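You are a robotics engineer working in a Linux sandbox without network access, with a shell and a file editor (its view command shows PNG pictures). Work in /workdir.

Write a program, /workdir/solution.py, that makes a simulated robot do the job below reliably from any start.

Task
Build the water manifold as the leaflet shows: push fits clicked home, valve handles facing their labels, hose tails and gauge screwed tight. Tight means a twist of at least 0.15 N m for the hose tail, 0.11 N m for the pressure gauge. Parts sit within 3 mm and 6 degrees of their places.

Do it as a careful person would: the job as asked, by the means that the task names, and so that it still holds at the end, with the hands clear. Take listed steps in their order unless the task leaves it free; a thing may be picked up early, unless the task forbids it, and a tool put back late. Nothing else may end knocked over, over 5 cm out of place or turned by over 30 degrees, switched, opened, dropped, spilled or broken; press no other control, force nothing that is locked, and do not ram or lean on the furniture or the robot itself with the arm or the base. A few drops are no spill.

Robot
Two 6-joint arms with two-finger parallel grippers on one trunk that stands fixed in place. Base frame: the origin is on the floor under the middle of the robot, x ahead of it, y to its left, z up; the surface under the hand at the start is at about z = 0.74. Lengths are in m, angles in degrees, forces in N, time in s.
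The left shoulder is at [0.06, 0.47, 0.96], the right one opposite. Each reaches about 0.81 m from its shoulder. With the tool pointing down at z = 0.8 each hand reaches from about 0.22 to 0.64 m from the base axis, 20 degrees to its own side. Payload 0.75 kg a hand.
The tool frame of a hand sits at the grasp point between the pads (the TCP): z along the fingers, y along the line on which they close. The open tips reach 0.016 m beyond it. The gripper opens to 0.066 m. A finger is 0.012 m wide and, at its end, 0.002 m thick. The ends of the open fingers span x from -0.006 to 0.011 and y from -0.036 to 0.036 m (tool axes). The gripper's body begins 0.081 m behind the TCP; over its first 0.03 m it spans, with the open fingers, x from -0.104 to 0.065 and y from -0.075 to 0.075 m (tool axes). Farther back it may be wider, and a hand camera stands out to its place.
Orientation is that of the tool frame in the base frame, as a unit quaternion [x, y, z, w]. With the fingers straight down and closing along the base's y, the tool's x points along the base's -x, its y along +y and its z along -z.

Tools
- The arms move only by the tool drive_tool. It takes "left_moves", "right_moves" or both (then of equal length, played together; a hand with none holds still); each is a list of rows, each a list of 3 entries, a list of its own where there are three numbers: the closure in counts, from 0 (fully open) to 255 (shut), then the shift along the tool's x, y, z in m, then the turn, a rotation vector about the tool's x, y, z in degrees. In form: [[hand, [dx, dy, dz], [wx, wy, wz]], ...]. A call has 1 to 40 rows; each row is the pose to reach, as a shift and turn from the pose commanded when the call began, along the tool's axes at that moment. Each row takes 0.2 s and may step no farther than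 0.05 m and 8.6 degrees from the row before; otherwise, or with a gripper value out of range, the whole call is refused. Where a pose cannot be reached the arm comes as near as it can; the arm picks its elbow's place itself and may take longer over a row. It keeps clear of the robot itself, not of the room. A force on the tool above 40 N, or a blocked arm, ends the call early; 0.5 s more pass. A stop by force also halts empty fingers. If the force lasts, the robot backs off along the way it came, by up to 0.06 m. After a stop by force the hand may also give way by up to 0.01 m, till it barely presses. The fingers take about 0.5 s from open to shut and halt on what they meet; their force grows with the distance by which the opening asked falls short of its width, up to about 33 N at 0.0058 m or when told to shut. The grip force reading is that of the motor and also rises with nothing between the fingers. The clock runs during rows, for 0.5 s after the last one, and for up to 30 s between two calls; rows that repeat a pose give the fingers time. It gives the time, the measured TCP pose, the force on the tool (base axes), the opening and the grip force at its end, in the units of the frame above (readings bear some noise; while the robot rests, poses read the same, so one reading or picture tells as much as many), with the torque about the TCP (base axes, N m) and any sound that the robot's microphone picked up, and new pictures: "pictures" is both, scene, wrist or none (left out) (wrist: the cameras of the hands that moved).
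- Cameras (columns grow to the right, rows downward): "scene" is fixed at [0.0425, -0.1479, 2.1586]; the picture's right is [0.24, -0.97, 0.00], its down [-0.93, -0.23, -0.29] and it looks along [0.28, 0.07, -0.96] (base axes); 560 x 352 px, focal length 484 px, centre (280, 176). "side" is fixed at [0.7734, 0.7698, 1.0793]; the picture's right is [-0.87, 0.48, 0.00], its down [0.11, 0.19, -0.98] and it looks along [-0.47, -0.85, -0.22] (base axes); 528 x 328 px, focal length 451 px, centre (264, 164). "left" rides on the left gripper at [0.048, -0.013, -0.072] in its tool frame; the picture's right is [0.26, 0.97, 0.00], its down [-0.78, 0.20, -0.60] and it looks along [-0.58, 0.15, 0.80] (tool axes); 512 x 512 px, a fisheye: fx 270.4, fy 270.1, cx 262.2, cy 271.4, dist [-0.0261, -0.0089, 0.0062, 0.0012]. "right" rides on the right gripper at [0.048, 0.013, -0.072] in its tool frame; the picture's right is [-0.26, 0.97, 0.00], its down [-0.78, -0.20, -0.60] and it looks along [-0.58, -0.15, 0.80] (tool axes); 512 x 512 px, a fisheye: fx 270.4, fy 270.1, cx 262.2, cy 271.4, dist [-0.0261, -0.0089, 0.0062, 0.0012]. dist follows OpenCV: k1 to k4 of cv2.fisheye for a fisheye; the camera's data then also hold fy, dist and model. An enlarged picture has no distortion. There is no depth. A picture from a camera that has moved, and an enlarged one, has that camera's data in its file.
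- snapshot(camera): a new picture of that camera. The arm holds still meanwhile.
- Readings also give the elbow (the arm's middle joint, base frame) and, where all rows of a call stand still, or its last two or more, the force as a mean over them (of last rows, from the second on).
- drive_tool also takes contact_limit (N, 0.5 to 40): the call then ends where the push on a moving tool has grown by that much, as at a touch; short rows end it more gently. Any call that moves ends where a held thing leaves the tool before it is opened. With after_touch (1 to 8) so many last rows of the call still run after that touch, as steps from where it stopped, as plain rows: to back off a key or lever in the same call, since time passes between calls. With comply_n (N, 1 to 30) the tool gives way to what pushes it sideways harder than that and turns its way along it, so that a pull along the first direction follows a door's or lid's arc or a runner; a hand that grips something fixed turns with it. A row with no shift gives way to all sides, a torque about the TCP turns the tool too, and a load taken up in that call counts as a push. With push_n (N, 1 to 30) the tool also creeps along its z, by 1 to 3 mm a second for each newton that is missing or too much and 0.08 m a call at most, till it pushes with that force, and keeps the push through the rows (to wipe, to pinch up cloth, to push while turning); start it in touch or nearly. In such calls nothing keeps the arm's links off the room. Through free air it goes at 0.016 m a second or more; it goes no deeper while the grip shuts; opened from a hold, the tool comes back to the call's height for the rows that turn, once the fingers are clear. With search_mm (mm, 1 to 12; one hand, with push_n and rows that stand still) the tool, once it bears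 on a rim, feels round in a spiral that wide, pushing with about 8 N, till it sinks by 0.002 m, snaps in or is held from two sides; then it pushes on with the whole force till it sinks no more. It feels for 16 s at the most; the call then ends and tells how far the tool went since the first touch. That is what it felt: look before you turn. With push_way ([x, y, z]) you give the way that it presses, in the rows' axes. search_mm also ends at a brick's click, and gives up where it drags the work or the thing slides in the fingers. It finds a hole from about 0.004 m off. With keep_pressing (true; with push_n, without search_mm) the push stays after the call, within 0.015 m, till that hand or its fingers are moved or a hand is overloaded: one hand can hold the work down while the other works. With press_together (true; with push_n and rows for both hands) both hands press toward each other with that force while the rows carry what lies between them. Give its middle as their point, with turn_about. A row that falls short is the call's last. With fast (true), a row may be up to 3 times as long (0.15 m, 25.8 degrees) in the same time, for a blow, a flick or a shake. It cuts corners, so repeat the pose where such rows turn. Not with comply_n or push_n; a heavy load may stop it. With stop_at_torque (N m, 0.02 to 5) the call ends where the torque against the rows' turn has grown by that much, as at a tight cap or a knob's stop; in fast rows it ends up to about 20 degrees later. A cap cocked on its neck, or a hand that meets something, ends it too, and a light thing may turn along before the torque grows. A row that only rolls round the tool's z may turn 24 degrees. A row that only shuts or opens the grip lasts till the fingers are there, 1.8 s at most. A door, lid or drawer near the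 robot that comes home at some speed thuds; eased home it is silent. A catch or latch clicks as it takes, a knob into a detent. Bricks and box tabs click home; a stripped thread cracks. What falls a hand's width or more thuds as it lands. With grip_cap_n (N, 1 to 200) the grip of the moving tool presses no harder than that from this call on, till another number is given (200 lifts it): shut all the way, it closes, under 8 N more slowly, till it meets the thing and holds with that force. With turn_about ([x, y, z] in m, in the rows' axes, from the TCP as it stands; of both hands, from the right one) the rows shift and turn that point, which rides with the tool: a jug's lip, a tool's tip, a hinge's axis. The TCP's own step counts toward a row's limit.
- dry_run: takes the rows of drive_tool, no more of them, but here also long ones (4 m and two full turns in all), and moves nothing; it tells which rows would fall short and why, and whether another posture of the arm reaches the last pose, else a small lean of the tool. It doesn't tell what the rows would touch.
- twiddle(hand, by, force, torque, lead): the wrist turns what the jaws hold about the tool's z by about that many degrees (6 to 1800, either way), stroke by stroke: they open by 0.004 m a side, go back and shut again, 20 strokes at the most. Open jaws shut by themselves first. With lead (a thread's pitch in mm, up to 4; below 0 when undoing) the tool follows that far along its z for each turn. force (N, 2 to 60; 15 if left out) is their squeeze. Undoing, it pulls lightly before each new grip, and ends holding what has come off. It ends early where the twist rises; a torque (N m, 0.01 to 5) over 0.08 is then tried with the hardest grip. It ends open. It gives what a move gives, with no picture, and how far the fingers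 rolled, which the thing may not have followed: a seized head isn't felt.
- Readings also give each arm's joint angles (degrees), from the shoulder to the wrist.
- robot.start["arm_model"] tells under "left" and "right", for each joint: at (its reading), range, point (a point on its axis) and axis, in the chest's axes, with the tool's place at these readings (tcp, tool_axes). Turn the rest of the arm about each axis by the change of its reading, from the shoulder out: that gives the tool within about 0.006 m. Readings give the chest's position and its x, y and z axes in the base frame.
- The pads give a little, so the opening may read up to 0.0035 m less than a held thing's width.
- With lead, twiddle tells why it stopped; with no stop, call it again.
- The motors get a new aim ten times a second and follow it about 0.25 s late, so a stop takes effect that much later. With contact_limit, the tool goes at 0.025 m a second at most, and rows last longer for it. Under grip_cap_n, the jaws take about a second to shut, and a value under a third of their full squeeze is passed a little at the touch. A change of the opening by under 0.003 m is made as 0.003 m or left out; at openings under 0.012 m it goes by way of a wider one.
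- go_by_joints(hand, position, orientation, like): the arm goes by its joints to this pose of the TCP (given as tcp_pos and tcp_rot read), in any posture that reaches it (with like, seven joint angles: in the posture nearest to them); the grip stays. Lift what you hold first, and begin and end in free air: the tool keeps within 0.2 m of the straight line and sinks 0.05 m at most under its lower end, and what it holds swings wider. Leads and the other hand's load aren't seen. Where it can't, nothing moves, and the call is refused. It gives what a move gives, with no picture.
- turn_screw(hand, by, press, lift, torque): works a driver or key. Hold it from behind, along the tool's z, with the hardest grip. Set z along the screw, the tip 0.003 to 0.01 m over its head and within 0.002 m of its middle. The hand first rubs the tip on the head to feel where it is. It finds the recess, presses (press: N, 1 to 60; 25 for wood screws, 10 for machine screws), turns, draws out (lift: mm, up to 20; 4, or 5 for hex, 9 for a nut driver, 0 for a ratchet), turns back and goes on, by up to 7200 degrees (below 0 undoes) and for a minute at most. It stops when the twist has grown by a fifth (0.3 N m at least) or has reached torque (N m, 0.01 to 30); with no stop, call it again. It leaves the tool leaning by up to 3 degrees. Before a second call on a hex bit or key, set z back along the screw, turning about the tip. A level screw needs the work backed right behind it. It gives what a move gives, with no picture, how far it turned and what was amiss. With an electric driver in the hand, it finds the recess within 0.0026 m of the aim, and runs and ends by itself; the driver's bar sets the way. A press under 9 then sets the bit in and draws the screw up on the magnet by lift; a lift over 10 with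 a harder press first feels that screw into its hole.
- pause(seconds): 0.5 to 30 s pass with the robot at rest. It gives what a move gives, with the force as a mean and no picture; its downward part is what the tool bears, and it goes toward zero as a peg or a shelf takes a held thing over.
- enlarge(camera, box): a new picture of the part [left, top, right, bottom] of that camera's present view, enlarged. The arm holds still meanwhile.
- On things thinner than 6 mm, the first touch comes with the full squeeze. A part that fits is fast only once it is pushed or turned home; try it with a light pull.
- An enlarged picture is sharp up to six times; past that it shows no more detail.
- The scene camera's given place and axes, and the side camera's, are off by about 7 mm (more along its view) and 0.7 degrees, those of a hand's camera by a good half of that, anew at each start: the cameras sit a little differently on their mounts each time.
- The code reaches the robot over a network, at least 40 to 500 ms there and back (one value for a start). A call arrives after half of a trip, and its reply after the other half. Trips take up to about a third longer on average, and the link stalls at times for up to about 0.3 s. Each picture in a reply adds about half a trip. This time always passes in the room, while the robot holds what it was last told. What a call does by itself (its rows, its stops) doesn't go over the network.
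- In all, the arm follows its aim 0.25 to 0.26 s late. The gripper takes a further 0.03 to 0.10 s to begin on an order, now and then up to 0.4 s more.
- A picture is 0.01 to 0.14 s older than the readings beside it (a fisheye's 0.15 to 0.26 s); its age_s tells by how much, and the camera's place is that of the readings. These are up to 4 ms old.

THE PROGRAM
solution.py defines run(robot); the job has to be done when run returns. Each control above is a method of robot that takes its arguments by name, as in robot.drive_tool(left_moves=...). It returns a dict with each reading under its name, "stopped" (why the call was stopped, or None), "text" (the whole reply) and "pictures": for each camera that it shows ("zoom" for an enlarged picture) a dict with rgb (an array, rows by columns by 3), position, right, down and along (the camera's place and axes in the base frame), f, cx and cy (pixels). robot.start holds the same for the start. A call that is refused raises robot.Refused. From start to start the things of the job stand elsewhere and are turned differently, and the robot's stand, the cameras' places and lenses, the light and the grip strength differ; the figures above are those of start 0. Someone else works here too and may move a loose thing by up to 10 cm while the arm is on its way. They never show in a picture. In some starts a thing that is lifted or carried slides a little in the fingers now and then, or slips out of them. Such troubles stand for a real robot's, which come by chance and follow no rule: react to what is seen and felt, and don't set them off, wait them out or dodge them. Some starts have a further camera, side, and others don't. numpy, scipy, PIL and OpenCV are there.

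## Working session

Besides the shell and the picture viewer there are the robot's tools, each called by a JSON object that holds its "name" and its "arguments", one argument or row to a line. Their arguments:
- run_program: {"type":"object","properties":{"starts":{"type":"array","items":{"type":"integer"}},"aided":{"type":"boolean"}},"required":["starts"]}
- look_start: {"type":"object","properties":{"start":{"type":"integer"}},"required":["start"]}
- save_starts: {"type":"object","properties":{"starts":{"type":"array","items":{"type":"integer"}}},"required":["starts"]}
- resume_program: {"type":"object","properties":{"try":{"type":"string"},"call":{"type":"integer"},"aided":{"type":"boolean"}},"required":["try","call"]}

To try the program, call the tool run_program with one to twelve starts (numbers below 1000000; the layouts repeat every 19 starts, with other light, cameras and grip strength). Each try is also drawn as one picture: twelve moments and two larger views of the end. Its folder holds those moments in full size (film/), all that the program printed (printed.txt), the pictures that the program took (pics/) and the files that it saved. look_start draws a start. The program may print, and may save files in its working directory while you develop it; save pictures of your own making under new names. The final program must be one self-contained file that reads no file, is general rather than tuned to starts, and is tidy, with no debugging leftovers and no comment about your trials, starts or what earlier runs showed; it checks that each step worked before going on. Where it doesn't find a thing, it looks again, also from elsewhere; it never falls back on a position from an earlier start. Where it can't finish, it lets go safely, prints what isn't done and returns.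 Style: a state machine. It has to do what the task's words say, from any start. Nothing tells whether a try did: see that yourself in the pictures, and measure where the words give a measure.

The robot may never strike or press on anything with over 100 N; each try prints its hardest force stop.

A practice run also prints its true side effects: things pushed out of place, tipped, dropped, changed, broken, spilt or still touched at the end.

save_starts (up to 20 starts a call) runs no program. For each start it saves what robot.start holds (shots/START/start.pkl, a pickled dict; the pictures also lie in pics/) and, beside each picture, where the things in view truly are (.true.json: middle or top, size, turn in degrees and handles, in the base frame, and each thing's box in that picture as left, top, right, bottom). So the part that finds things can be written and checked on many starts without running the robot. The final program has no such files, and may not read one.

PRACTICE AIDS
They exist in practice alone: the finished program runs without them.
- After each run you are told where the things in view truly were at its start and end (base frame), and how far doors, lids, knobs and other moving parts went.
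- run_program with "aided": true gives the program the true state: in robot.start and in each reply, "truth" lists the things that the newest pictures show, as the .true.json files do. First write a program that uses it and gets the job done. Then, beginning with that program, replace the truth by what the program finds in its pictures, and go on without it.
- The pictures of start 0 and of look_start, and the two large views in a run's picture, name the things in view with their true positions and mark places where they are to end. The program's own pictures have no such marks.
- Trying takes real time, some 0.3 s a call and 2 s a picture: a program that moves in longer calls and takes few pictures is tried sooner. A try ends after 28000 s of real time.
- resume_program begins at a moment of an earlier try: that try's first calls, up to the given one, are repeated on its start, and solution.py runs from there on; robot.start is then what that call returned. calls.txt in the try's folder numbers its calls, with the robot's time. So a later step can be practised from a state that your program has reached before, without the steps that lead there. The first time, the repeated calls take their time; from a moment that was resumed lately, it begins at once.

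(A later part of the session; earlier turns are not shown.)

View /workdir/pics/m0.png

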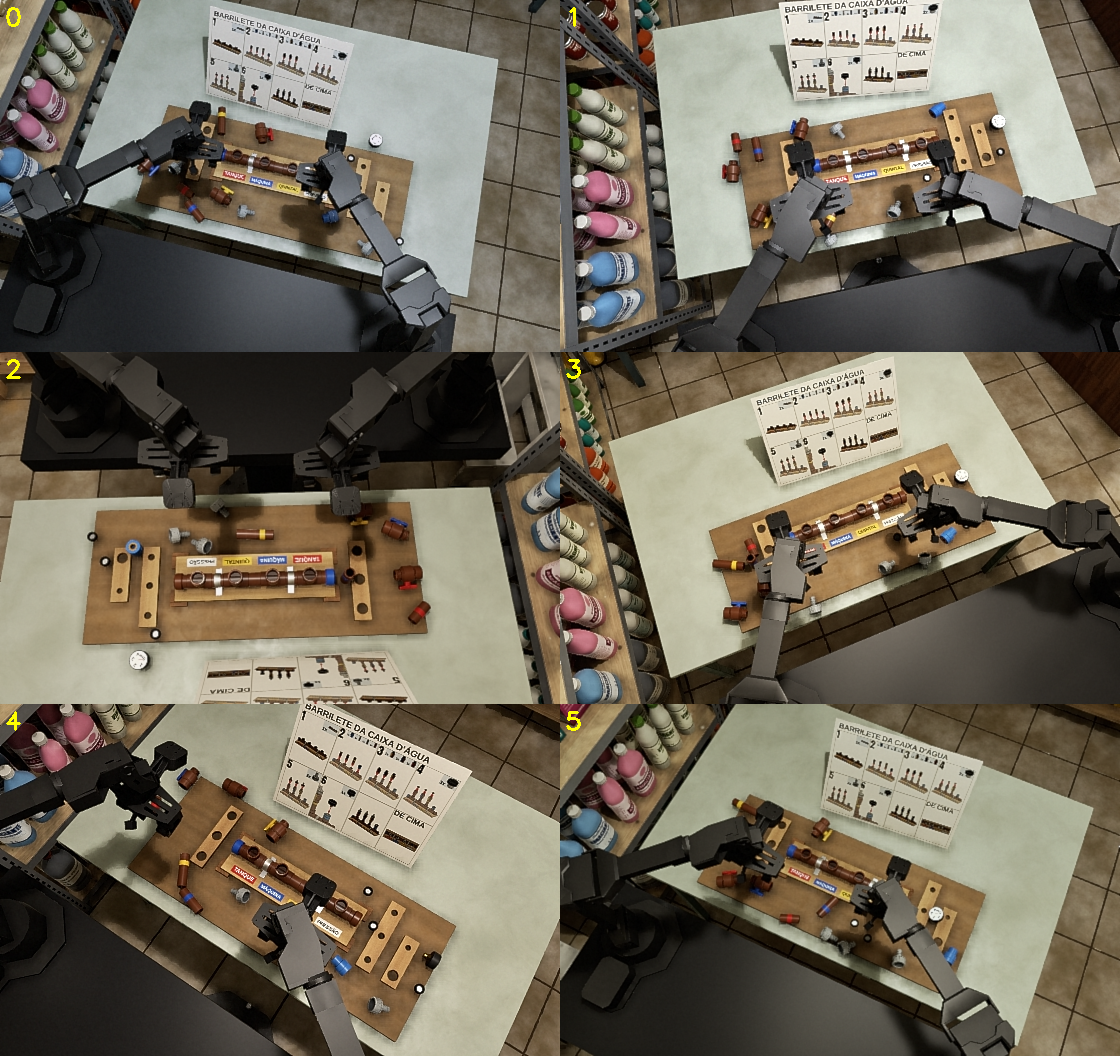

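View /workdir/pics/m6.png

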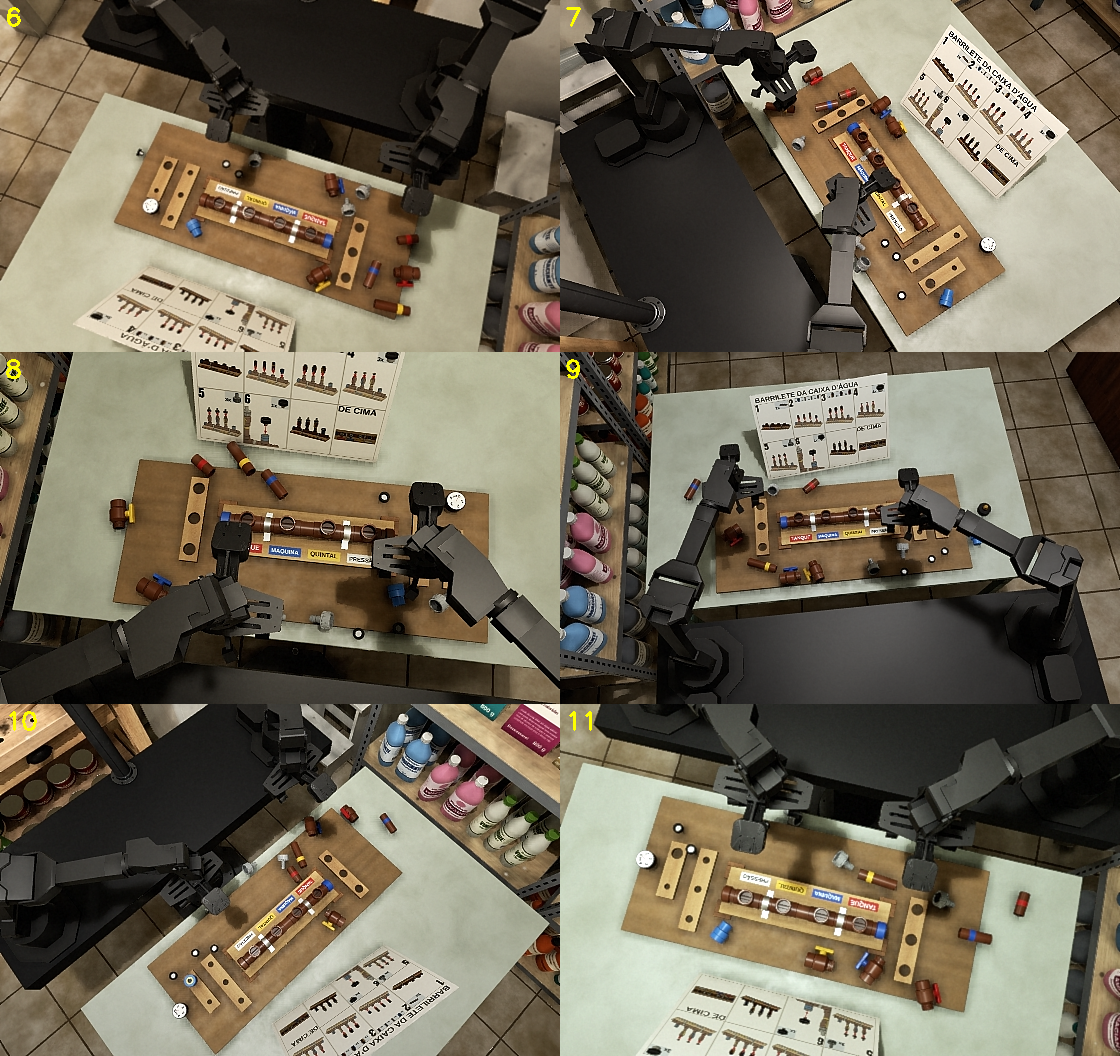

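View /workdir/pics/m12.png

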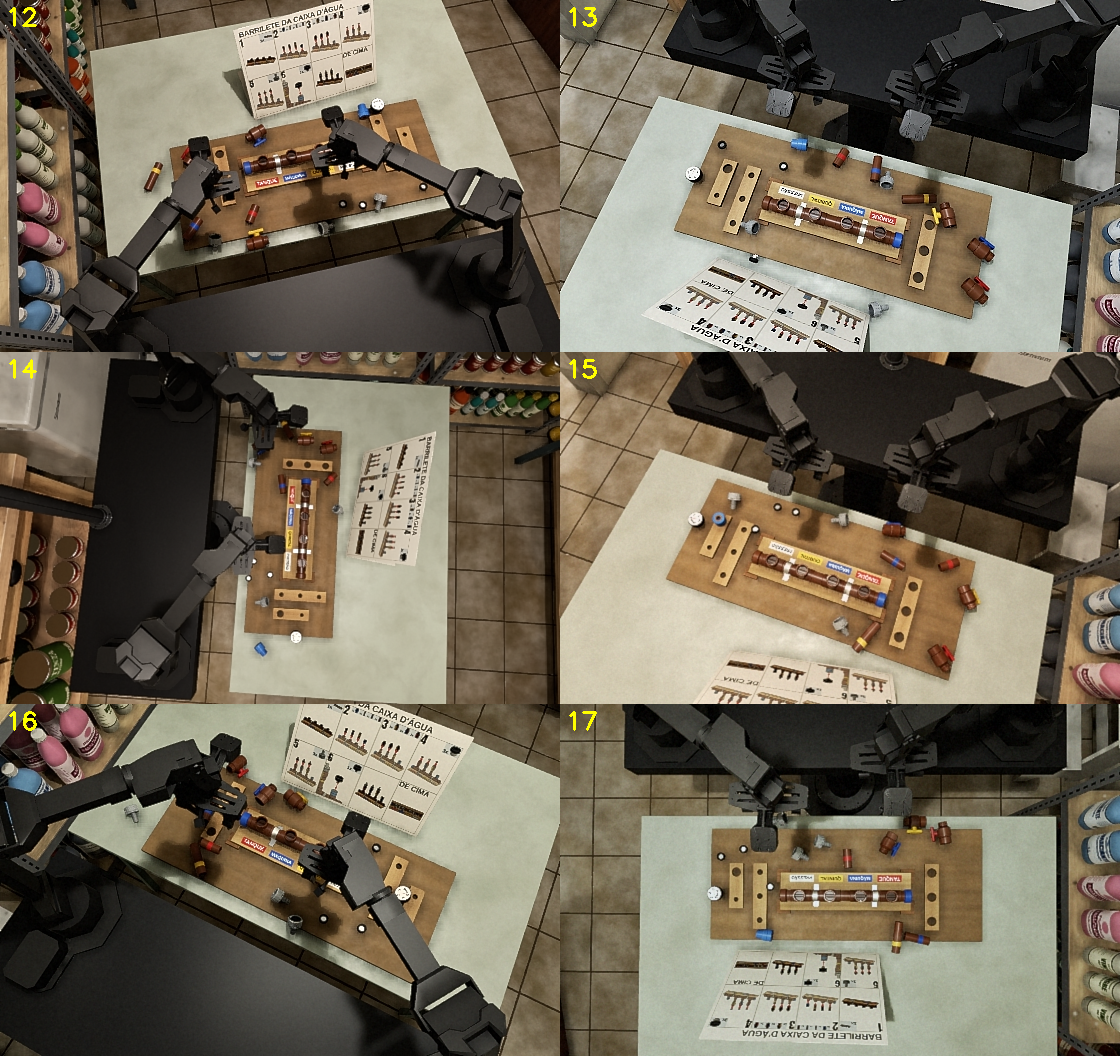

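```bash
cd /workdir; python3 -c "
import json,glob
for s in range(19):
    T={}
    for f in glob.glob(f'shots/{s}/pics/*.true.json'):
        for t in json.load(open(f))['things']:
            T[(t['name'],tuple(t['centre']))]=t
    print('---',s,len(T))
    print('; '.join(f\"{k[0].replace(' pipe','').replace('strainer ','').replace('pressure ','').replace('manifold','man').replace(' riser','')} {t['centre'][0]:.3f},{t['centre'][1]:.3f},{t['centre'][2]:.3f} y{t['yaw']:.0f} t{t['tilt']}\" for k,t in sorted(T.items())))
"
cat > solution.py <<'E'
def run(robot):
    for box in ([200,0,360,130],[205,20,285,75],[270,30,350,90],[200,55,280,110],[265,70,345,130]):
        r=robot.enlarge(camera="scene",box=box)
        print(r['pictures']['zoom']['rgb'].shape,{k:v for k,v in r['pictures']['zoom'].items() if k!='rgb'})
    print(r['text'])
    print([m for m in dir(robot) if not m.startswith('_')])
    for box in ([80,310,280,510],[190,70,290,170],[120,40,220,130],[0,100,260,300]):
        r=robot.enlarge(camera="left",box=box)
        print(r['pictures']['zoom']['rgb'].shape,{k:v for k,v in r['pictures']['zoom'].items() if k!='rgb'})
    for box in ([70,100,190,220],[190,110,290,210],[190,260,290,360]):
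        r=robot.enlarge(camera="right",box=box)
    print(r['text'])
E
```

```text
--- 0 16
blue valve 0.395,0.350,0.768 y-115 t90; gauge adaptor 0.370,-0.223,0.769 y29 t90; hose tail 0.310,-0.339,0.767 y97 t111; hose tail 0.326,0.021,0.767 y-51 t111; hose tail 0.413,0.263,0.767 y23 t111; long 0.591,0.174,0.764 y-74 t90; man 0.465,-0.040,0.786 y-90 t0; man work board 0.445,-0.040,0.752 y-90 t0; medium 0.291,0.173,0.764 y-38 t89; gauge 0.642,-0.310,0.758 y144 t0; red valve 0.580,0.034,0.768 y-67 t90; short 0.345,0.218,0.765 y-24 t90; washer 0.349,-0.437,0.761 y147 t0; washer 0.363,-0.345,0.761 y-136 t0; washer 0.567,-0.247,0.761 y163 t0; yellow valve 0.358,0.105,0.768 y-17 t90
--- 1 16
blue valve 0.654,0.216,0.768 y66 t90; gauge adaptor 0.631,-0.204,0.769 y-153 t90; hose tail 0.324,0.192,0.759 y127 t86; hose tail 0.364,-0.012,0.767 y-10 t111; hose tail 0.621,0.103,0.767 y-86 t111; long 0.387,0.163,0.765 y-128 t90; man 0.515,0.010,0.786 y-90 t0; man work board 0.495,0.010,0.752 y-90 t0; medium 0.616,0.349,0.765 y92 t90; gauge 0.554,-0.365,0.770 y-170 t0; red valve 0.566,0.437,0.756 y80 t90; short 0.649,0.407,0.764 y91 t90; washer 0.389,-0.156,0.761 y-169 t0; washer 0.433,-0.122,0.761 y92 t0; washer 0.467,-0.354,0.761 y-105 t0; yellow valve 0.415,0.366,0.768 y-126 t90
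--- 2 16
blue valve 0.357,0.311,0.768 y154 t90; gauge adaptor 0.392,-0.326,0.774 y-15 t0; hose tail 0.291,-0.122,0.767 y136 t111; hose tail 0.357,-0.223,0.767 y119 t111; hose tail 0.383,-0.172,0.767 y-39 t111; long 0.361,-0.038,0.765 y177 t90; man 0.465,-0.040,0.786 y-90 t0; man work board 0.445,-0.040,0.752 y-90 t0; medium 0.477,0.177,0.788 y72 t0; gauge 0.649,-0.301,0.758 y-126 t0; red valve 0.480,0.325,0.768 y5 t90; short 0.564,0.342,0.764 y43 t89; washer 0.354,-0.437,0.761 y116 t0; washer 0.418,-0.400,0.761 y114 t0; washer 0.593,-0.269,0.761 y94 t0; yellow valve 0.315,0.223,0.768 y5 t90
--- 3 16
blue valve 0.391,0.504,0.768 y-25 t90; gauge adaptor 0.370,-0.147,0.769 y22 t90; hose tail 0.323,-0.048,0.762 y167 t135; hose tail 0.327,0.295,0.759 y-100 t86; hose tail 0.351,0.057,0.767 y-133 t111; long 0.529,0.484,0.764 y-26 t90; man 0.515,0.110,0.786 y-90 t0; man work board 0.495,0.110,0.752 y-90 t0; medium 0.504,0.414,0.788 y40 t0; gauge 0.524,-0.264,0.770 y-89 t0; red valve 0.346,0.393,0.768 y85 t90; short 0.552,0.406,0.765 y-85 t90; washer 0.380,-0.211,0.761 y147 t0; washer 0.381,-0.265,0.761 y145 t0; washer 0.423,-0.005,0.761 y86 t0; yellow valve 0.425,0.400,0.771 y-107 t90
--- 4 16
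blue valve 0.633,0.436,0.756 y89 t90; gauge adaptor 0.413,-0.190,0.769 y165 t90; hose tail 0.374,-0.064,0.767 y-120 t111; hose tail 0.378,-0.318,0.767 y-5 t111; hose tail 0.427,0.117,0.767 y20 t111; long 0.402,0.275,0.764 y-59 t90; man 0.515,0.010,0.786 y-90 t0; man work board 0.495,0.010,0.752 y-90 t0; medium 0.346,0.209,0.765 y163 t90; gauge 0.543,-0.366,0.772 y-180 t90; red valve 0.677,0.300,0.763 y-1 t90; short 0.512,0.458,0.753 y-64 t90; washer 0.466,-0.378,0.761 y-83 t0; washer 0.541,-0.212,0.762 y64 t9; washer 0.613,-0.156,0.761 y-31 t0; yellow valve 0.629,0.136,0.768 y82 t90
--- 5 16
blue valve 0.345,0.276,0.768 y-180 t90; gauge adaptor 0.386,-0.305,0.769 y-87 t90; hose tail 0.289,-0.033,0.767 y-42 t111; hose tail 0.295,0.025,0.767 y-92 t111; hose tail 0.322,-0.177,0.767 y17 t111; long 0.556,0.441,0.764 y-4 t90; man 0.465,0.060,0.786 y-90 t0; man work board 0.445,0.060,0.752 y-90 t0; medium 0.371,0.068,0.764 y-108 t90; gauge 0.478,-0.228,0.771 y80 t15; red valve 0.324,0.372,0.768 y31 t90; short 0.293,0.152,0.764 y22 t90; washer 0.335,-0.261,0.761 y11 t0; washer 0.335,-0.075,0.761 y-127 t0; washer 0.360,-0.023,0.761 y-58 t0; yellow valve 0.586,0.190,0.768 y-100 t90
--- 6 16
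blue valve 0.367,0.261,0.768 y117 t90; gauge adaptor 0.607,-0.063,0.769 y138 t90; hose tail 0.352,0.347,0.767 y-130 t111; hose tail 0.357,0.021,0.767 y121 t111; hose tail 0.412,0.313,0.767 y-101 t111; long 0.634,0.492,0.764 y-176 t90; man 0.515,0.110,0.786 y-90 t0; man work board 0.495,0.110,0.752 y-90 t0; medium 0.570,0.424,0.765 y-98 t90; gauge 0.589,-0.198,0.770 y37 t0; red valve 0.546,0.508,0.768 y16 t90; short 0.450,0.492,0.764 y27 t91; washer 0.403,-0.052,0.761 y-9 t0; washer 0.420,-0.007,0.761 y112 t0; washer 0.446,-0.309,0.749 y-172 t67; yellow valve 0.623,0.296,0.768 y48 t90
--- 7 16
blue valve 0.644,0.208,0.768 y-82 t90; gauge adaptor 0.474,-0.365,0.769 y-51 t90; hose tail 0.326,-0.171,0.762 y-171 t135; hose tail 0.351,-0.115,0.767 y-11 t111; hose tail 0.371,0.242,0.767 y26 t111; long 0.378,0.378,0.765 y-130 t90; man 0.515,0.010,0.786 y-90 t0; man work board 0.495,0.010,0.752 y-90 t0; medium 0.504,0.307,0.765 y-108 t90; gauge 0.651,-0.308,0.770 y33 t0; red valve 0.523,0.422,0.761 y92 t90; short 0.582,0.309,0.765 y81 t90; washer 0.376,-0.296,0.761 y140 t0; washer 0.417,-0.153,0.761 y-135 t0; washer 0.423,-0.201,0.761 y-90 t0; yellow valve 0.645,0.127,0.768 y-8 t90
--- 8 16
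blue valve 0.318,0.319,0.768 y-22 t90; gauge adaptor 0.358,-0.193,0.769 y105 t90; hose tail 0.288,0.060,0.767 y-101 t111; hose tail 0.290,-0.038,0.767 y169 t111; hose tail 0.358,-0.288,0.767 y44 t111; long 0.632,0.175,0.760 y-149 t80; man 0.465,0.010,0.786 y-90 t0; man work board 0.445,0.010,0.752 y-90 t0; medium 0.577,0.092,0.765 y-47 t90; gauge 0.573,-0.305,0.770 y108 t0; red valve 0.329,0.190,0.768 y10 t90; short 0.605,0.258,0.764 y-33 t91; washer 0.271,-0.120,0.750 y-146 t9; washer 0.290,-0.200,0.761 y153 t0; washer 0.572,-0.154,0.761 y-112 t0; yellow valve 0.473,0.422,0.761 y102 t90
--- 9 16
blue valve 0.308,0.229,0.768 y3 t90; gauge adaptor 0.374,-0.368,0.757 y-90 t90; hose tail 0.314,-0.025,0.767 y2 t111; hose tail 0.352,-0.127,0.767 y-100 t111; hose tail 0.611,0.263,0.761 y5 t134; long 0.350,0.313,0.765 y158 t90; man 0.465,0.060,0.786 y-90 t0; man work board 0.445,0.060,0.752 y-90 t0; medium 0.638,0.533,0.753 y-119 t90; gauge 0.471,-0.416,0.758 y-146 t180; red valve 0.457,0.401,0.768 y-149 t90; short 0.606,0.141,0.764 y34 t91; washer 0.285,-0.122,0.761 y131 t0; washer 0.317,-0.213,0.761 y164 t0; washer 0.338,-0.258,0.761 y-104 t0; yellow valve 0.311,0.157,0.768 y108 t90
--- 10 16
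blue valve 0.345,0.352,0.768 y56 t90; gauge adaptor 0.460,-0.260,0.774 y-90 t0; hose tail 0.305,0.106,0.755 y172 t110; hose tail 0.326,-0.081,0.761 y-149 t134; hose tail 0.368,0.193,0.767 y36 t111; long 0.384,0.248,0.765 y69 t90; man 0.515,0.060,0.786 y-90 t0; man work board 0.495,0.060,0.752 y-90 t0; medium 0.507,0.558,0.753 y75 t90; gauge 0.503,-0.334,0.770 y0 t0; red valve 0.391,0.479,0.765 y83 t90; short 0.425,0.191,0.765 y81 t90; washer 0.402,-0.203,0.761 y-43 t0; washer 0.410,-0.293,0.761 y-140 t0; washer 0.431,-0.152,0.761 y-169 t0; yellow valve 0.616,0.175,0.768 y-76 t90
--- 11 16
blue valve 0.562,0.133,0.770 y-113 t90; gauge adaptor 0.561,-0.209,0.769 y-112 t90; hose tail 0.257,-0.125,0.755 y-155 t110; hose tail 0.342,0.023,0.767 y62 t111; hose tail 0.377,0.268,0.767 y33 t111; long 0.363,0.106,0.765 y175 t90; man 0.465,-0.040,0.786 y-90 t0; man work board 0.445,-0.040,0.752 y-90 t0; medium 0.439,0.349,0.764 y178 t89; gauge 0.443,-0.418,0.770 y15 t0; red valve 0.589,0.270,0.768 y115 t90; short 0.340,0.445,0.753 y-97 t90; washer 0.298,-0.179,0.761 y-21 t0; washer 0.352,-0.374,0.761 y-90 t0; washer 0.394,-0.331,0.762 y-1 t9; yellow valve 0.569,0.022,0.768 y178 t90
--- 12 16
blue valve 0.634,0.037,0.768 y-160 t90; gauge adaptor 0.644,-0.305,0.769 y-93 t90; hose tail 0.307,-0.103,0.755 y-153 t110; hose tail 0.329,0.220,0.761 y140 t134; hose tail 0.345,-0.269,0.767 y151 t112; long 0.575,0.369,0.753 y-121 t90; man 0.515,-0.090,0.786 y-90 t0; man work board 0.495,-0.090,0.752 y-90 t0; medium 0.384,0.276,0.765 y46 t90; gauge 0.649,-0.352,0.770 y94 t0; red valve 0.612,0.247,0.768 y49 t90; short 0.390,0.099,0.765 y-123 t90; washer 0.347,-0.220,0.761 y-10 t0; washer 0.363,-0.410,0.761 y9 t0; washer 0.363,-0.164,0.761 y-48 t0; yellow valve 0.314,0.101,0.761 y-176 t90
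--- 13 16
blue valve 0.483,0.402,0.768 y156 t90; gauge adaptor 0.337,-0.141,0.768 y9 t90; hose tail 0.368,0.122,0.767 y-105 t110; hose tail 0.596,-0.196,0.767 y-143 t111; hose tail 0.699,0.186,0.755 y-101 t110; long 0.398,0.217,0.765 y18 t90; man 0.515,0.010,0.786 y-90 t0; man work board 0.495,0.010,0.752 y-90 t0; medium 0.347,0.086,0.764 y-84 t90; gauge 0.505,-0.386,0.770 y-42 t0; red valve 0.588,0.404,0.768 y151 t90; short 0.342,-0.017,0.764 y-107 t91; washer 0.398,-0.351,0.761 y53 t0; washer 0.411,-0.163,0.761 y-179 t0; washer 0.669,-0.157,0.751 y-106 t83; yellow valve 0.427,0.290,0.772 y116 t90
--- 14 16
blue valve 0.344,0.324,0.768 y-54 t90; gauge adaptor 0.398,-0.445,0.757 y44 t90; hose tail 0.326,0.255,0.759 y171 t87; hose tail 0.388,-0.272,0.767 y-84 t111; hose tail 0.661,0.089,0.761 y38 t134; long 0.440,0.402,0.764 y32 t91; man 0.515,0.010,0.786 y-90 t0; man work board 0.495,0.010,0.752 y-90 t0; medium 0.436,0.177,0.765 y12 t90; gauge 0.522,-0.385,0.770 y-76 t0; red valve 0.605,0.334,0.768 y106 t90; short 0.621,0.210,0.764 y-41 t90; washer 0.334,-0.188,0.761 y63 t0; washer 0.349,-0.124,0.761 y-4 t0; washer 0.413,-0.170,0.761 y-146 t0; yellow valve 0.517,0.362,0.768 y95 t90
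--- 15 16
blue valve 0.318,0.163,0.765 y-173 t97; gauge adaptor 0.460,-0.310,0.774 y-90 t0; hose tail 0.343,0.008,0.767 y-159 t111; hose tail 0.389,-0.303,0.767 y74 t111; hose tail 0.625,0.114,0.767 y-28 t111; long 0.627,0.180,0.764 y65 t90; man 0.515,0.010,0.786 y-90 t0; man work board 0.495,0.010,0.752 y-90 t0; medium 0.407,0.186,0.765 y165 t90; gauge 0.481,-0.374,0.770 y59 t0; red valve 0.611,0.375,0.768 y140 t90; short 0.368,0.338,0.765 y-142 t90; washer 0.361,-0.120,0.761 y179 t0; washer 0.364,-0.176,0.761 y30 t0; washer 0.449,-0.210,0.762 y-8 t8; yellow valve 0.438,0.410,0.767 y127 t90
--- 16 16
blue valve 0.580,0.232,0.768 y76 t90; gauge adaptor 0.350,-0.335,0.769 y-56 t93; hose tail 0.276,-0.009,0.762 y-165 t135; hose tail 0.327,0.052,0.767 y-88 t111; hose tail 0.360,0.533,0.755 y-42 t111; long 0.323,0.302,0.765 y-46 t90; man 0.465,0.060,0.786 y-90 t0; man work board 0.445,0.060,0.752 y-90 t0; medium 0.466,0.349,0.765 y-81 t90; gauge 0.475,-0.229,0.771 y43 t18; red valve 0.623,0.340,0.764 y-52 t68; short 0.371,0.289,0.764 y1 t90; washer 0.327,-0.069,0.761 y35 t0; washer 0.348,-0.167,0.761 y-145 t0; washer 0.571,-0.115,0.761 y51 t0; yellow valve 0.604,0.143,0.767 y-19 t90
--- 17 16
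blue valve 0.379,0.139,0.768 y61 t90; gauge adaptor 0.642,-0.224,0.769 y172 t90; hose tail 0.305,-0.189,0.755 y-164 t110; hose tail 0.375,-0.055,0.767 y12 t111; hose tail 0.411,-0.119,0.767 y33 t111; long 0.646,0.161,0.764 y82 t90; man 0.515,0.010,0.786 y-90 t0; man work board 0.495,0.010,0.752 y-90 t0; medium 0.650,0.217,0.765 y-13 t90; gauge 0.523,-0.366,0.770 y169 t0; red valve 0.346,0.285,0.768 y-81 t90; short 0.419,0.015,0.765 y-86 t90; washer 0.393,-0.289,0.761 y130 t0; washer 0.415,-0.355,0.761 y-172 t0; washer 0.502,-0.210,0.762 y-55 t8; yellow valve 0.319,0.211,0.761 y-180 t90
--- 18 16
blue valve 0.650,0.148,0.768 y-48 t90; gauge adaptor 0.388,-0.133,0.769 y-169 t90; hose tail 0.375,-0.033,0.767 y-45 t111; hose tail 0.402,0.165,0.767 y-179 t111; hose tail 0.537,0.379,0.767 y-42 t111; long 0.336,0.136,0.764 y54 t91; man 0.515,0.010,0.786 y-90 t0; man work board 0.495,0.010,0.752 y-90 t0; medium 0.472,0.366,0.765 y1 t90; gauge 0.539,-0.354,0.770 y-179 t0; red valve 0.356,0.348,0.768 y-22 t90; short 0.620,0.351,0.765 y29 t90; washer 0.321,-0.180,0.750 y136 t8; washer 0.367,-0.284,0.761 y28 t0; washer 0.377,-0.218,0.761 y33 t0; yellow valve 0.643,0.264,0.772 y33 t90
```

{"name": "run_program", "arguments": {
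  "starts": [0],
  "aided": true
}}

```text
start 0: the program ran to its end; ended at 2 s after 12 calls; force stops 0; side effects: none; picture: runs/002_start0/film.png
truly, at the start (base frame, m): strainer washer middle [0.349, -0.437, 0.761], turned 147.0 degrees; strainer washer middle [0.567, -0.247, 0.761], turned 163.0 degrees; strainer washer middle [0.363, -0.345, 0.761], turned -136.0 degrees; short riser pipe middle [0.345, 0.218, 0.765], turned -24.0 degrees; red valve middle [0.58, 0.034, 0.768], turned -67.0 degrees; hose tail middle [0.413, 0.263, 0.767], turned 23.0 degrees; medium riser pipe middle [0.291, 0.173, 0.764], turned -38.0 degrees; blue valve middle [0.395, 0.35, 0.768], turned -115.0 degrees; hose tail middle [0.326, 0.021, 0.767], turned -51.0 degrees; long riser pipe middle [0.591, 0.174, 0.764], turned -74.0 degrees; yellow valve middle [0.358, 0.105, 0.768], turned -17.0 degrees; hose tail middle [0.31, -0.339, 0.767], turned 97.0 degrees; gauge adaptor middle [0.37, -0.223, 0.769], turned 29.0 degrees; pressure gauge middle [0.642, -0.31, 0.758], turned 144.0 degrees; manifold pipe middle [0.465, -0.04, 0.786], turned -90.0 degrees; manifold work board middle [0.445, -0.04, 0.752], turned -90.0 degrees
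truly, at the end (base frame, m): strainer washer middle [0.349, -0.437, 0.761], turned 147.0 degrees; strainer washer middle [0.567, -0.247, 0.761], turned 163.0 degrees; strainer washer middle [0.363, -0.345, 0.761], turned -136.0 degrees; short riser pipe middle [0.345, 0.218, 0.765], turned -24.0 degrees; red valve middle [0.58, 0.034, 0.768], turned -67.0 degrees; hose tail middle [0.413, 0.263, 0.767], turned 23.0 degrees; medium riser pipe middle [0.291, 0.173, 0.764], turned -38.0 degrees; blue valve middle [0.395, 0.35, 0.768], turned -115.0 degrees; hose tail middle [0.326, 0.021, 0.767], turned -51.0 degrees; long riser pipe middle [0.591, 0.174, 0.764], turned -74.0 degrees; yellow valve middle [0.358, 0.105, 0.768], turned -17.0 degrees; hose tail middle [0.31, -0.339, 0.767], turned 97.0 degrees; gauge adaptor middle [0.37, -0.223, 0.769], turned 29.0 degrees; pressure gauge middle [0.642, -0.31, 0.758], turned 144.0 degrees; manifold pipe middle [0.465, -0.04, 0.786], turned -90.0 degrees; manifold work board middle [0.445, -0.04, 0.752], turned -90.0 degrees
(352, 560, 3) {'position': array([ 0.0425, -0.1479,  2.1586]), 'right': array([ 0.2446, -0.9696,  0.    ]), 'down': array([-0.9268, -0.2338, -0.2939]), 'along': array([ 0.285 ,  0.0719, -0.9558]), 'f': 1309.3, 'cx': 280.0, 'cy': 476.6, 'age_s': 0.053}
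(352, 560, 3) {'position': array([ 0.0425, -0.1479,  2.1586]), 'right': array([ 0.2446, -0.9696,  0.    ]), 'down': array([-0.9268, -0.2338, -0.2939]), 'along': array([ 0.285 ,  0.0719, -0.9558]), 'f': 3094.8, 'cx': 504.0, 'cy': 998.4, 'age_s': 0.04}
(352, 560, 3) {'position': array([ 0.0425, -0.1479,  2.1586]), 'right': array([ 0.2446, -0.9696,  0.    ]), 'down': array([-0.9268, -0.2338, -0.2939]), 'along': array([ 0.285 ,  0.0719, -0.9558]), 'f': 2836.9, 'cx': 104.0, 'cy': 856.5, 'age_s': 0.037}
(352, 560, 3) {'position': array([ 0.0425, -0.1479,  2.1586]), 'right': array([ 0.2446, -0.9696,  0.    ]), 'down': array([-0.9268, -0.2338, -0.2939]), 'along': array([ 0.285 ,  0.0719, -0.9558]), 'f': 3094.8, 'cx': 536.0, 'cy': 774.4, 'age_s': 0.044}
(352, 560, 3) {'position': array([ 0.0425, -0.1479,  2.1586]), 'right': array([ 0.2446, -0.9696,  0.    ]), 'down': array([-0.9268, -0.2338, -0.2939]), 'along': array([ 0.285 ,  0.0719, -0.9558]), 'f': 2836.9, 'cx': 133.3, 'cy': 621.9, 'age_s': 0.04}
5.87 times; it has an f, cx and cy of its own
['Refused', 'start']
(512, 512, 3) {'position': array([0.3392, 0.139 , 1.0468]), 'right': array([-0.2519,  0.9677,  0.0152]), 'down': array([0.7842, 0.1948, 0.5892]), 'along': array([ 0.5672,  0.1603, -0.8079]), 'f': 228.6, 'cx': 490.1, 'cy': 21.5, 'age_s': 0.193}
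(512, 512, 3) {'position': array([0.3392, 0.139 , 1.0468]), 'right': array([-0.2519,  0.9677,  0.0152]), 'down': array([0.7842, 0.1948, 0.5892]), 'along': array([ 0.5672,  0.1603, -0.8079]), 'f': 873.3, 'cx': 352.2, 'cy': 858.5, 'age_s': 0.19}
(512, 512, 3) {'position': array([0.3392, 0.139 , 1.0468]), 'right': array([-0.2519,  0.9677,  0.0152]), 'down': array([0.7842, 0.1948, 0.5892]), 'along': array([ 0.5672,  0.1603, -0.8079]), 'f': 604.1, 'cx': 575.1, 'cy': 867.5, 'age_s': 0.197}
(512, 512, 3) {'position': array([0.3392, 0.139 , 1.0468]), 'right': array([-0.2519,  0.9677,  0.0151]), 'down': array([0.7842, 0.1948, 0.5892]), 'along': array([ 0.5672,  0.1602, -0.8079]), 'f': 221.2, 'cx': 474.2, 'cy': 474.2, 'age_s': 0.204}
4.80 times; it has an f, cx and cy of its own
```

```bash
cd /workdir; ls -R runs | head -80; cat runs/002_start0/calls.txt; python3 -c "
import cv2,numpy as np,glob
f=sorted(glob.glob('runs/002_start0/pics/*zoom*.png'))
print(f)
im=[cv2.imread(x) for x in f]
cv2.imwrite('pics/a.png',np.vstack([np.hstack(im[1:3]),np.hstack(im[3:5])]))
cv2.imwrite('pics/b.png',np.vstack([np.hstack(im[6:9]),np.hstack(im[9:12])]))
"
```

```text
runs:
002_start0

runs/002_start0:
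calls.txt
film
film.png
pics
printed.txt
solution.py

runs/002_start0/film:
00_0s.png
01_0s.png
02_0s.png
03_0s.png
04_0s.png
05_0s.png
06_2s.png
07_2s.png
08_2s.png
09_2s.png
10_2s.png
11_2s.png

runs/002_start0/pics:
000_left.json
000_left.png
000_right.json
000_right.png
000_scene.json
000_scene.png
000_side.json
000_side.png
001_zoom.json
001_zoom.png
002_zoom.json
002_zoom.png
003_zoom.json
003_zoom.png
004_zoom.json
004_zoom.png
005_zoom.json
005_zoom.png
006_zoom.json
006_zoom.png
007_zoom.json
007_zoom.png
008_zoom.json
008_zoom.png
009_zoom.json
009_zoom.png
010_zoom.json
010_zoom.png
011_zoom.json
011_zoom.png
012_zoom.json
012_zoom.png
1 0.1 s enlarge
2 0.2 s enlarge
3 0.3 s enlarge
4 0.5 s enlarge
5 0.6 s enlarge
6 0.7 s enlarge
7 0.9 s enlarge
8 1.0 s enlarge
9 1.1 s enlarge
10 1.3 s enlarge
11 1.4 s enlarge
12 1.5 s enlarge
['runs/002_start0/pics/001_zoom.png', 'runs/002_start0/pics/002_zoom.png', 'runs/002_start0/pics/003_zoom.png', 'runs/002_start0/pics/004_zoom.png', 'runs/002_start0/pics/005_zoom.png', 'runs/002_start0/pics/006_zoom.png', 'runs/002_start0/pics/007_zoom.png', 'runs/002_start0/pics/008_zoom.png', 'runs/002_start0/pics/009_zoom.png', 'runs/002_start0/pics/010_zoom.png', 'runs/002_start0/pics/011_zoom.png', 'runs/002_start0/pics/012_zoom.png']
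```

View /workdir/pics/a.png

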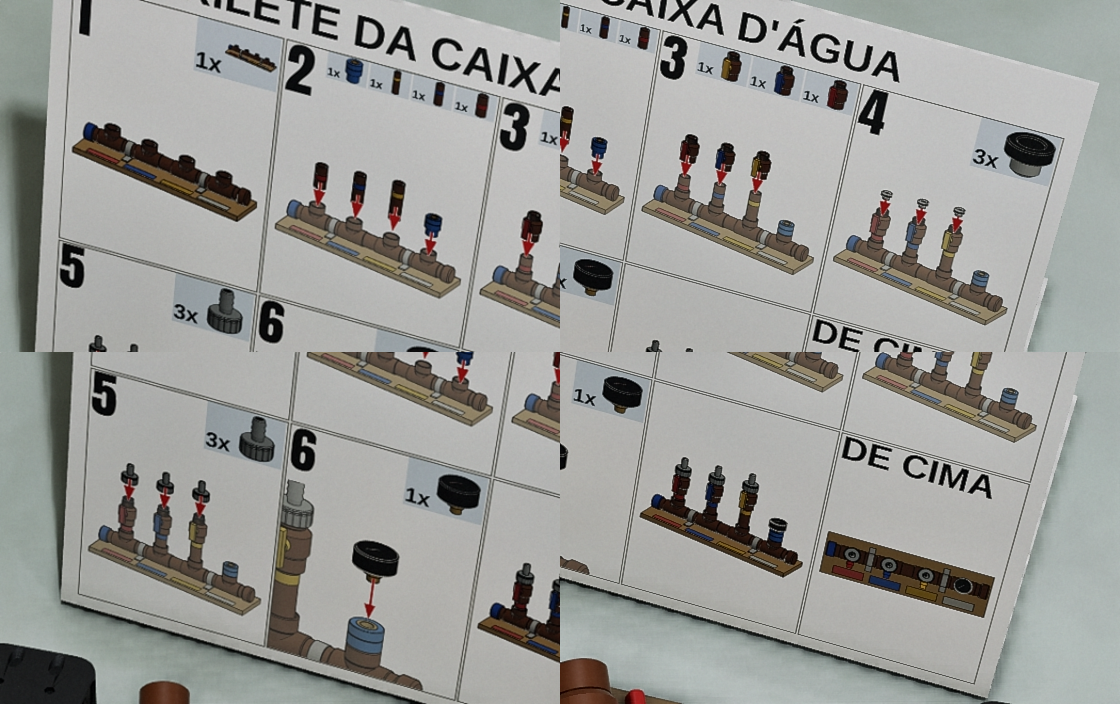

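View /workdir/pics/b.png

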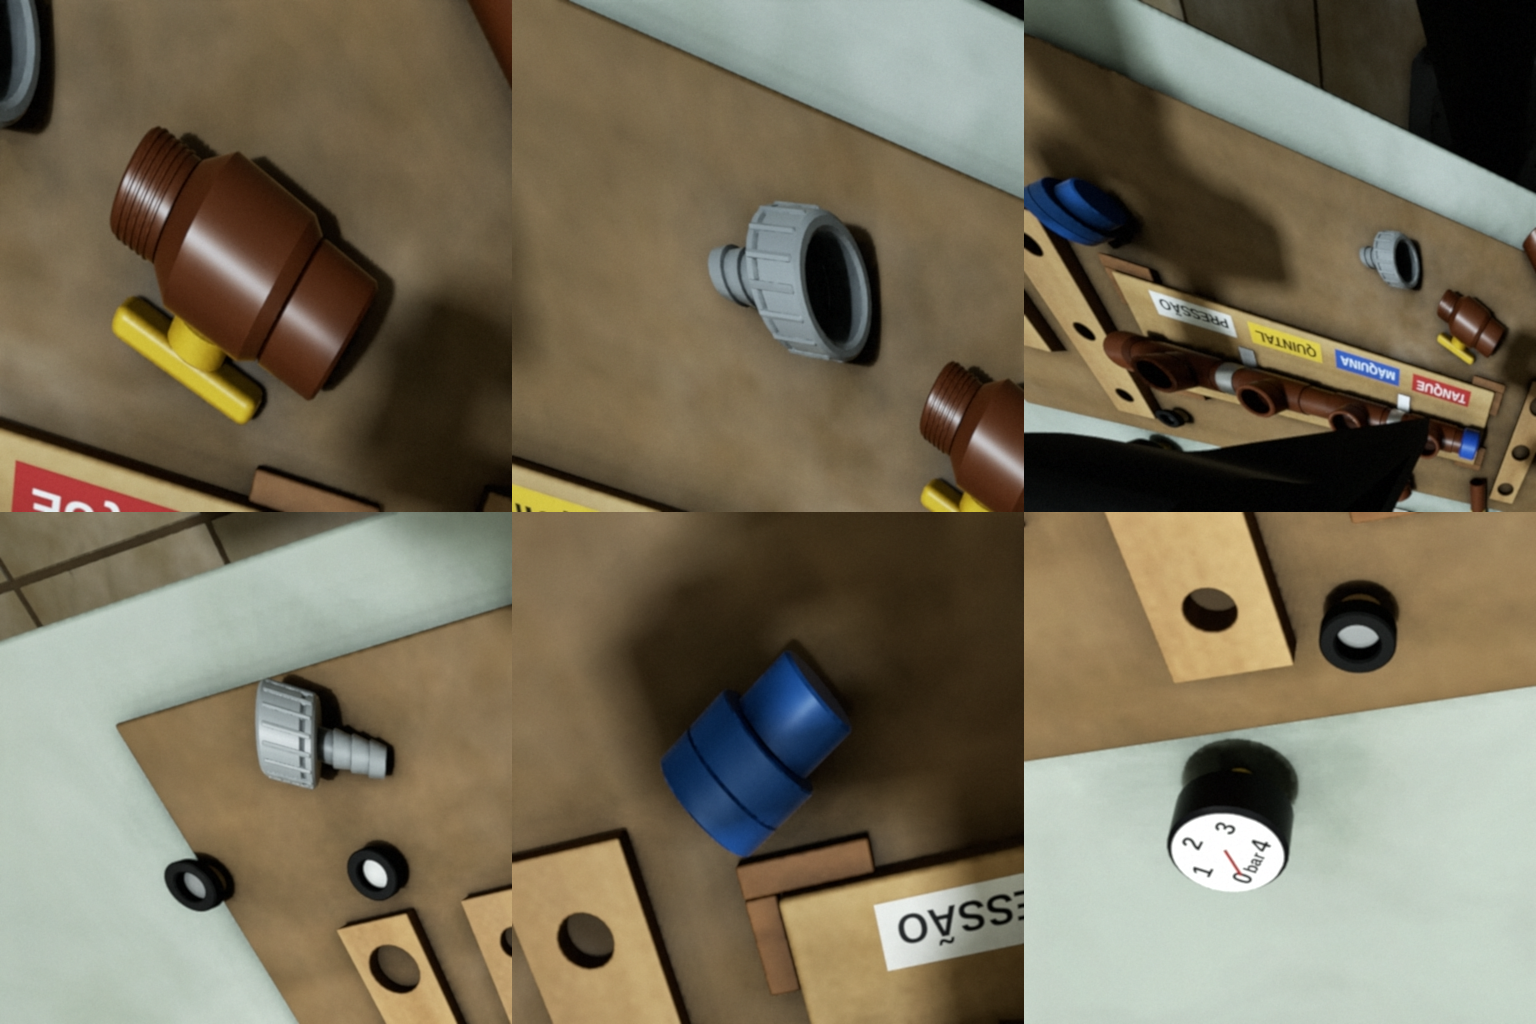

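```bash
cd /workdir; python3 -c "
import pickle, numpy as np
for s in range(19):
    d=pickle.load(open(f'shots/{s}/start.pkl','rb'))
    a=d['arm_model']['left'];b=d['arm_model']['right']
    P=np.array(a['point']);
    print(s,a['point'][1],b['point'][1],np.linalg.norm(P[3]-P[1]).round(4),np.linalg.norm(P[5]-P[3]).round(4),np.linalg.norm(np.array(a['tcp'])-P[5]).round(4),a['at'],d['pictures']['left']['f'],d['pictures']['right']['f'],d['pictures']['left']['cx'],d['pictures']['left']['dist'],d['pictures']['side']['position'], d['left_opening'])
"; cat runs/002_start0/pics/007_zoom.json
```

```text
0 [0.06, 0.47, 0.0] [0.06, -0.47, 0.0] 0.3058 0.3 0.1997 [44.05, 20.93, 0.0, 77.58, 0.07, 82.47, 43.77] 270.4 270.4 262.2 [-0.0261 -0.0089  0.0062  0.0012] [0.7734 0.7698 1.0793] 0.066
1 [0.06, 0.47, 0.0] [0.06, -0.47, 0.0] 0.3059 0.3 0.1997 [41.09, 8.99, 0.0, 80.51, -0.05, 91.41, 40.86] 270.4 270.4 262.2 [-0.0261 -0.0089  0.0062  0.0012] [0.1921 0.8998 1.164 ] 0.0659
2 [0.06, 0.47, 0.0] [0.06, -0.47, 0.0] 0.3058 0.2999 0.1998 [52.02, 16.82, 0.0, 79.14, -0.08, 85.03, 51.79] 270.4 270.4 262.2 [-0.0261 -0.0089  0.0062  0.0012] [ 0.1693 -0.8714  1.2175] 0.066
3 [0.06, 0.47, 0.0] [0.06, -0.47, 0.0] 0.3058 0.3 0.1998 [28.16, -6.74, 0.0, 100.56, 0.0, 86.95, 28.02] 270.4 270.4 262.2 [-0.0261 -0.0089  0.0062  0.0012] [ 1.017  -0.4734  1.2706] 0.0659
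4 [0.06, 0.47, 0.0] [0.06, -0.47, 0.0] 0.3059 0.3 0.1997 [29.36, 7.73, 0.0, 83.49, 0.06, 89.7, 29.17] 270.4 270.4 262.2 [-0.0261 -0.0089  0.0062  0.0012] [ 0.1874 -1.1949  1.1708] 0.0659
5 [0.06, 0.47, 0.0] [0.06, -0.47, 0.0] 0.3058 0.3 0.1998 [49.22, -0.32, 0.0, 81.96, -0.02, 99.22, 49.13] 270.4 270.4 262.2 [-0.0261 -0.0089  0.0062  0.0012] [ 0.2911 -0.7746  1.2485] 0.0659
6 [0.06, 0.47, 0.0] [0.06, -0.47, 0.0] 0.3059 0.3 0.1997 [14.16, -2.7, 0.0, 97.51, -0.07, 86.09, 14.06] 270.4 270.4 262.2 [-0.0261 -0.0089  0.0062  0.0012] [ 0.0893 -0.7315  1.1015] 0.066
7 [0.06, 0.47, 0.0] [0.06, -0.47, 0.0] 0.3059 0.3 0.1997 [38.93, 0.31, 0.0, 90.26, 0.09, 90.36, 38.76] 270.4 270.4 262.2 [-0.0261 -0.0089  0.0062  0.0012] [ 0.1689 -0.7707  1.2565] 0.066
8 [0.06, 0.47, 0.0] [0.06, -0.47, 0.0] 0.3059 0.3 0.1998 [59.92, 10.97, 0.0, 73.47, 0.15, 96.45, 59.74] 270.4 270.4 262.2 [-0.0261 -0.0089  0.0062  0.0012] [0.1545 0.8475 1.2388] 0.0659
9 [0.06, 0.47, 0.0] [0.06, -0.47, 0.0] 0.3059 0.3 0.1997 [19.44, 10.18, 0.0, 83.59, 0.02, 87.13, 19.26] 270.4 270.4 262.2 [-0.0261 -0.0089  0.0062  0.0012] [ 0.0698 -0.8798  1.1837] 0.066
10 [0.06, 0.47, 0.0] [0.06, -0.47, 0.0] 0.3059 0.2999 0.1998 [38.24, -2.55, 0.0, 89.05, 0.15, 94.2, 38.12] 270.4 270.4 262.2 [-0.0261 -0.0089  0.0062  0.0012] [-0.0277  0.8406  1.2944] 0.066
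11 [0.06, 0.47, 0.0] [0.06, -0.47, 0.0] 0.3059 0.3 0.1997 [51.04, 11.47, 0.0, 82.24, -0.04, 87.28, 50.77] 270.4 270.4 262.2 [-0.0261 -0.0089  0.0062  0.0012] [-0.0662 -1.1244  1.3384] 0.0659
12 [0.06, 0.47, 0.0] [0.06, -0.47, 0.0] 0.3058 0.2999 0.1997 [41.72, 12.07, 0.0, 85.7, 0.02, 83.13, 41.5] 270.4 270.4 262.2 [-0.0261 -0.0089  0.0062  0.0012] [ 0.1322 -0.8711  1.0664] 0.066
13 [0.06, 0.47, 0.0] [0.06, -0.47, 0.0] 0.3059 0.3 0.1997 [51.08, 12.14, 0.0, 74.02, 0.02, 94.73, 50.84] 270.4 270.4 262.2 [-0.0261 -0.0089  0.0062  0.0012] [-0.08    0.7229  1.2496] 0.0659
14 [0.06, 0.47, 0.0] [0.06, -0.47, 0.0] 0.3059 0.3 0.1998 [33.4, 6.66, 0.0, 82.07, -0.04, 92.19, 33.27] 270.4 270.4 262.2 [-0.0261 -0.0089  0.0062  0.0012] [0.0404 0.8352 1.1396] 0.066
15 [0.06, 0.47, 0.0] [0.06, -0.47, 0.0] 0.3058 0.3 0.1997 [50.4, 7.63, 0.01, 84.22, 0.15, 88.99, 50.16] 270.4 270.4 262.2 [-0.0261 -0.0089  0.0062  0.0012] [ 0.1973 -0.7983  1.2247] 0.066
16 [0.06, 0.47, 0.0] [0.06, -0.47, 0.0] 0.3059 0.3 0.1998 [39.93, 4.5, 0.0, 85.96, -0.04, 90.42, 39.79] 270.4 270.4 262.2 [-0.0261 -0.0089  0.0062  0.0012] [ 0.1751 -0.7949  1.1293] 0.0659
17 [0.06, 0.47, 0.0] [0.06, -0.47, 0.0] 0.3059 0.3 0.1997 [60.27, 14.14, 0.0, 68.66, 0.01, 98.04, 60.02] 270.4 270.4 262.2 [-0.0261 -0.0089  0.0062  0.0012] [0.0785 0.7086 1.1765] 0.066
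18 [0.06, 0.47, 0.0] [0.06, -0.47, 0.0] 0.3059 0.3 0.1998 [41.82, 12.0, 0.0, 82.44, 0.0, 86.52, 41.59] 270.4 270.4 262.2 [-0.0261 -0.0089  0.0062  0.0012] [-0.3328  0.9375  1.354 ] 0.066
{"position": [0.3392, 0.139, 1.0468], "right": [-0.2519, 0.9677, 0.0152], "down": [0.7842, 0.1948, 0.5892], "along": [0.5672, 0.1603, -0.8079], "f": 873.3, "cx": 352.2, "cy": 858.5, "age_s": 0.19}
```

{"name": "look_start", "arguments": {
  "start": 13
}}

```text
t: 0.0
left_tcp_pos: [0.3225, 0.1451, 1.061]
left_tcp_rot: [0.002, 1.0, 0.006, -0.004]
left_ft_force: [-0.1, -0.4, 0.2]
left_ft_torque: [-0.03, -0.01, -0.04]
left_opening: 0.0659
left_finger_force: 0.0
left_joint angles: [51.1, 12.1, 0.0, 74.0, 0.0, 94.7, 50.8]
left_elbow: [0.1359, 0.3759, 1.2409]
right_tcp_pos: [0.3324, -0.1172, 1.0287]
right_tcp_rot: [-0.002, 1.0, -0.006, -0.005]
right_ft_force: [0.1, 0.2, 0.0]
right_ft_torque: [0.01, 0.0, 0.01]
right_opening: 0.0659
right_finger_force: 0.1
right_joint angles: [52.3, 18.0, 0.0, 71.8, 0.0, 91.2, 52.1]
right_elbow: [0.1509, -0.3519, 1.227]
chest position: [-0.0001, 0.0001, 0.9598]
chest axes: [[1.0, 0.0, 0.0], [0.0, 1.0, 0.0], [0.0, 0.0, 1.0]]
pictures: runs/003_start13/pics/000_scene.png, runs/003_start13/pics/000_right.png, runs/003_start13/pics/000_left.png, runs/003_start13/pics/000_side.png
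```

```bash
cd /workdir; cat > solution.py <<'E'
import numpy as np
def run(robot):
    p=robot.start['pictures']['scene']
    def px(X):
        d=np.array(X)-p['position']; z=d@p['along']
        return p['cx']+p['f']*(d@p['right'])/z, p['cy']+p['f']*(d@p['down'])/z
    for X in ([0.53,0.12,0.79],[0.53,-0.1,0.79],[0.53,0.28,0.76],[0.5,-0.28,0.76]):
        u,v=px(X)
        r=robot.enlarge(camera="scene",box=[int(u-56),int(v-35),int(u+56),int(v+35)])
    p=robot.start['pictures']['side']
    for X in ([0.53,0.12,0.79],[0.53,0.3,0.76]):
        u,v=px(X)
        r=robot.enlarge(camera="side",box=[int(u-48),int(v-30),int(u+48),int(v+30)])
    print(robot.start['truth'])
    print(robot.dry_run(left_moves=[[0,[-0.2,-0.14,0.1],[0,0,0]]])['text'])
    print(robot.dry_run(right_moves=[[0,[-0.2,0.12,0.1],[0,0,0]]]))
    print(robot.dry_run(right_moves=[[0,[-0.15,0.06,0.1],[0,0,0]]]))
E
```

```text
(no output)
```

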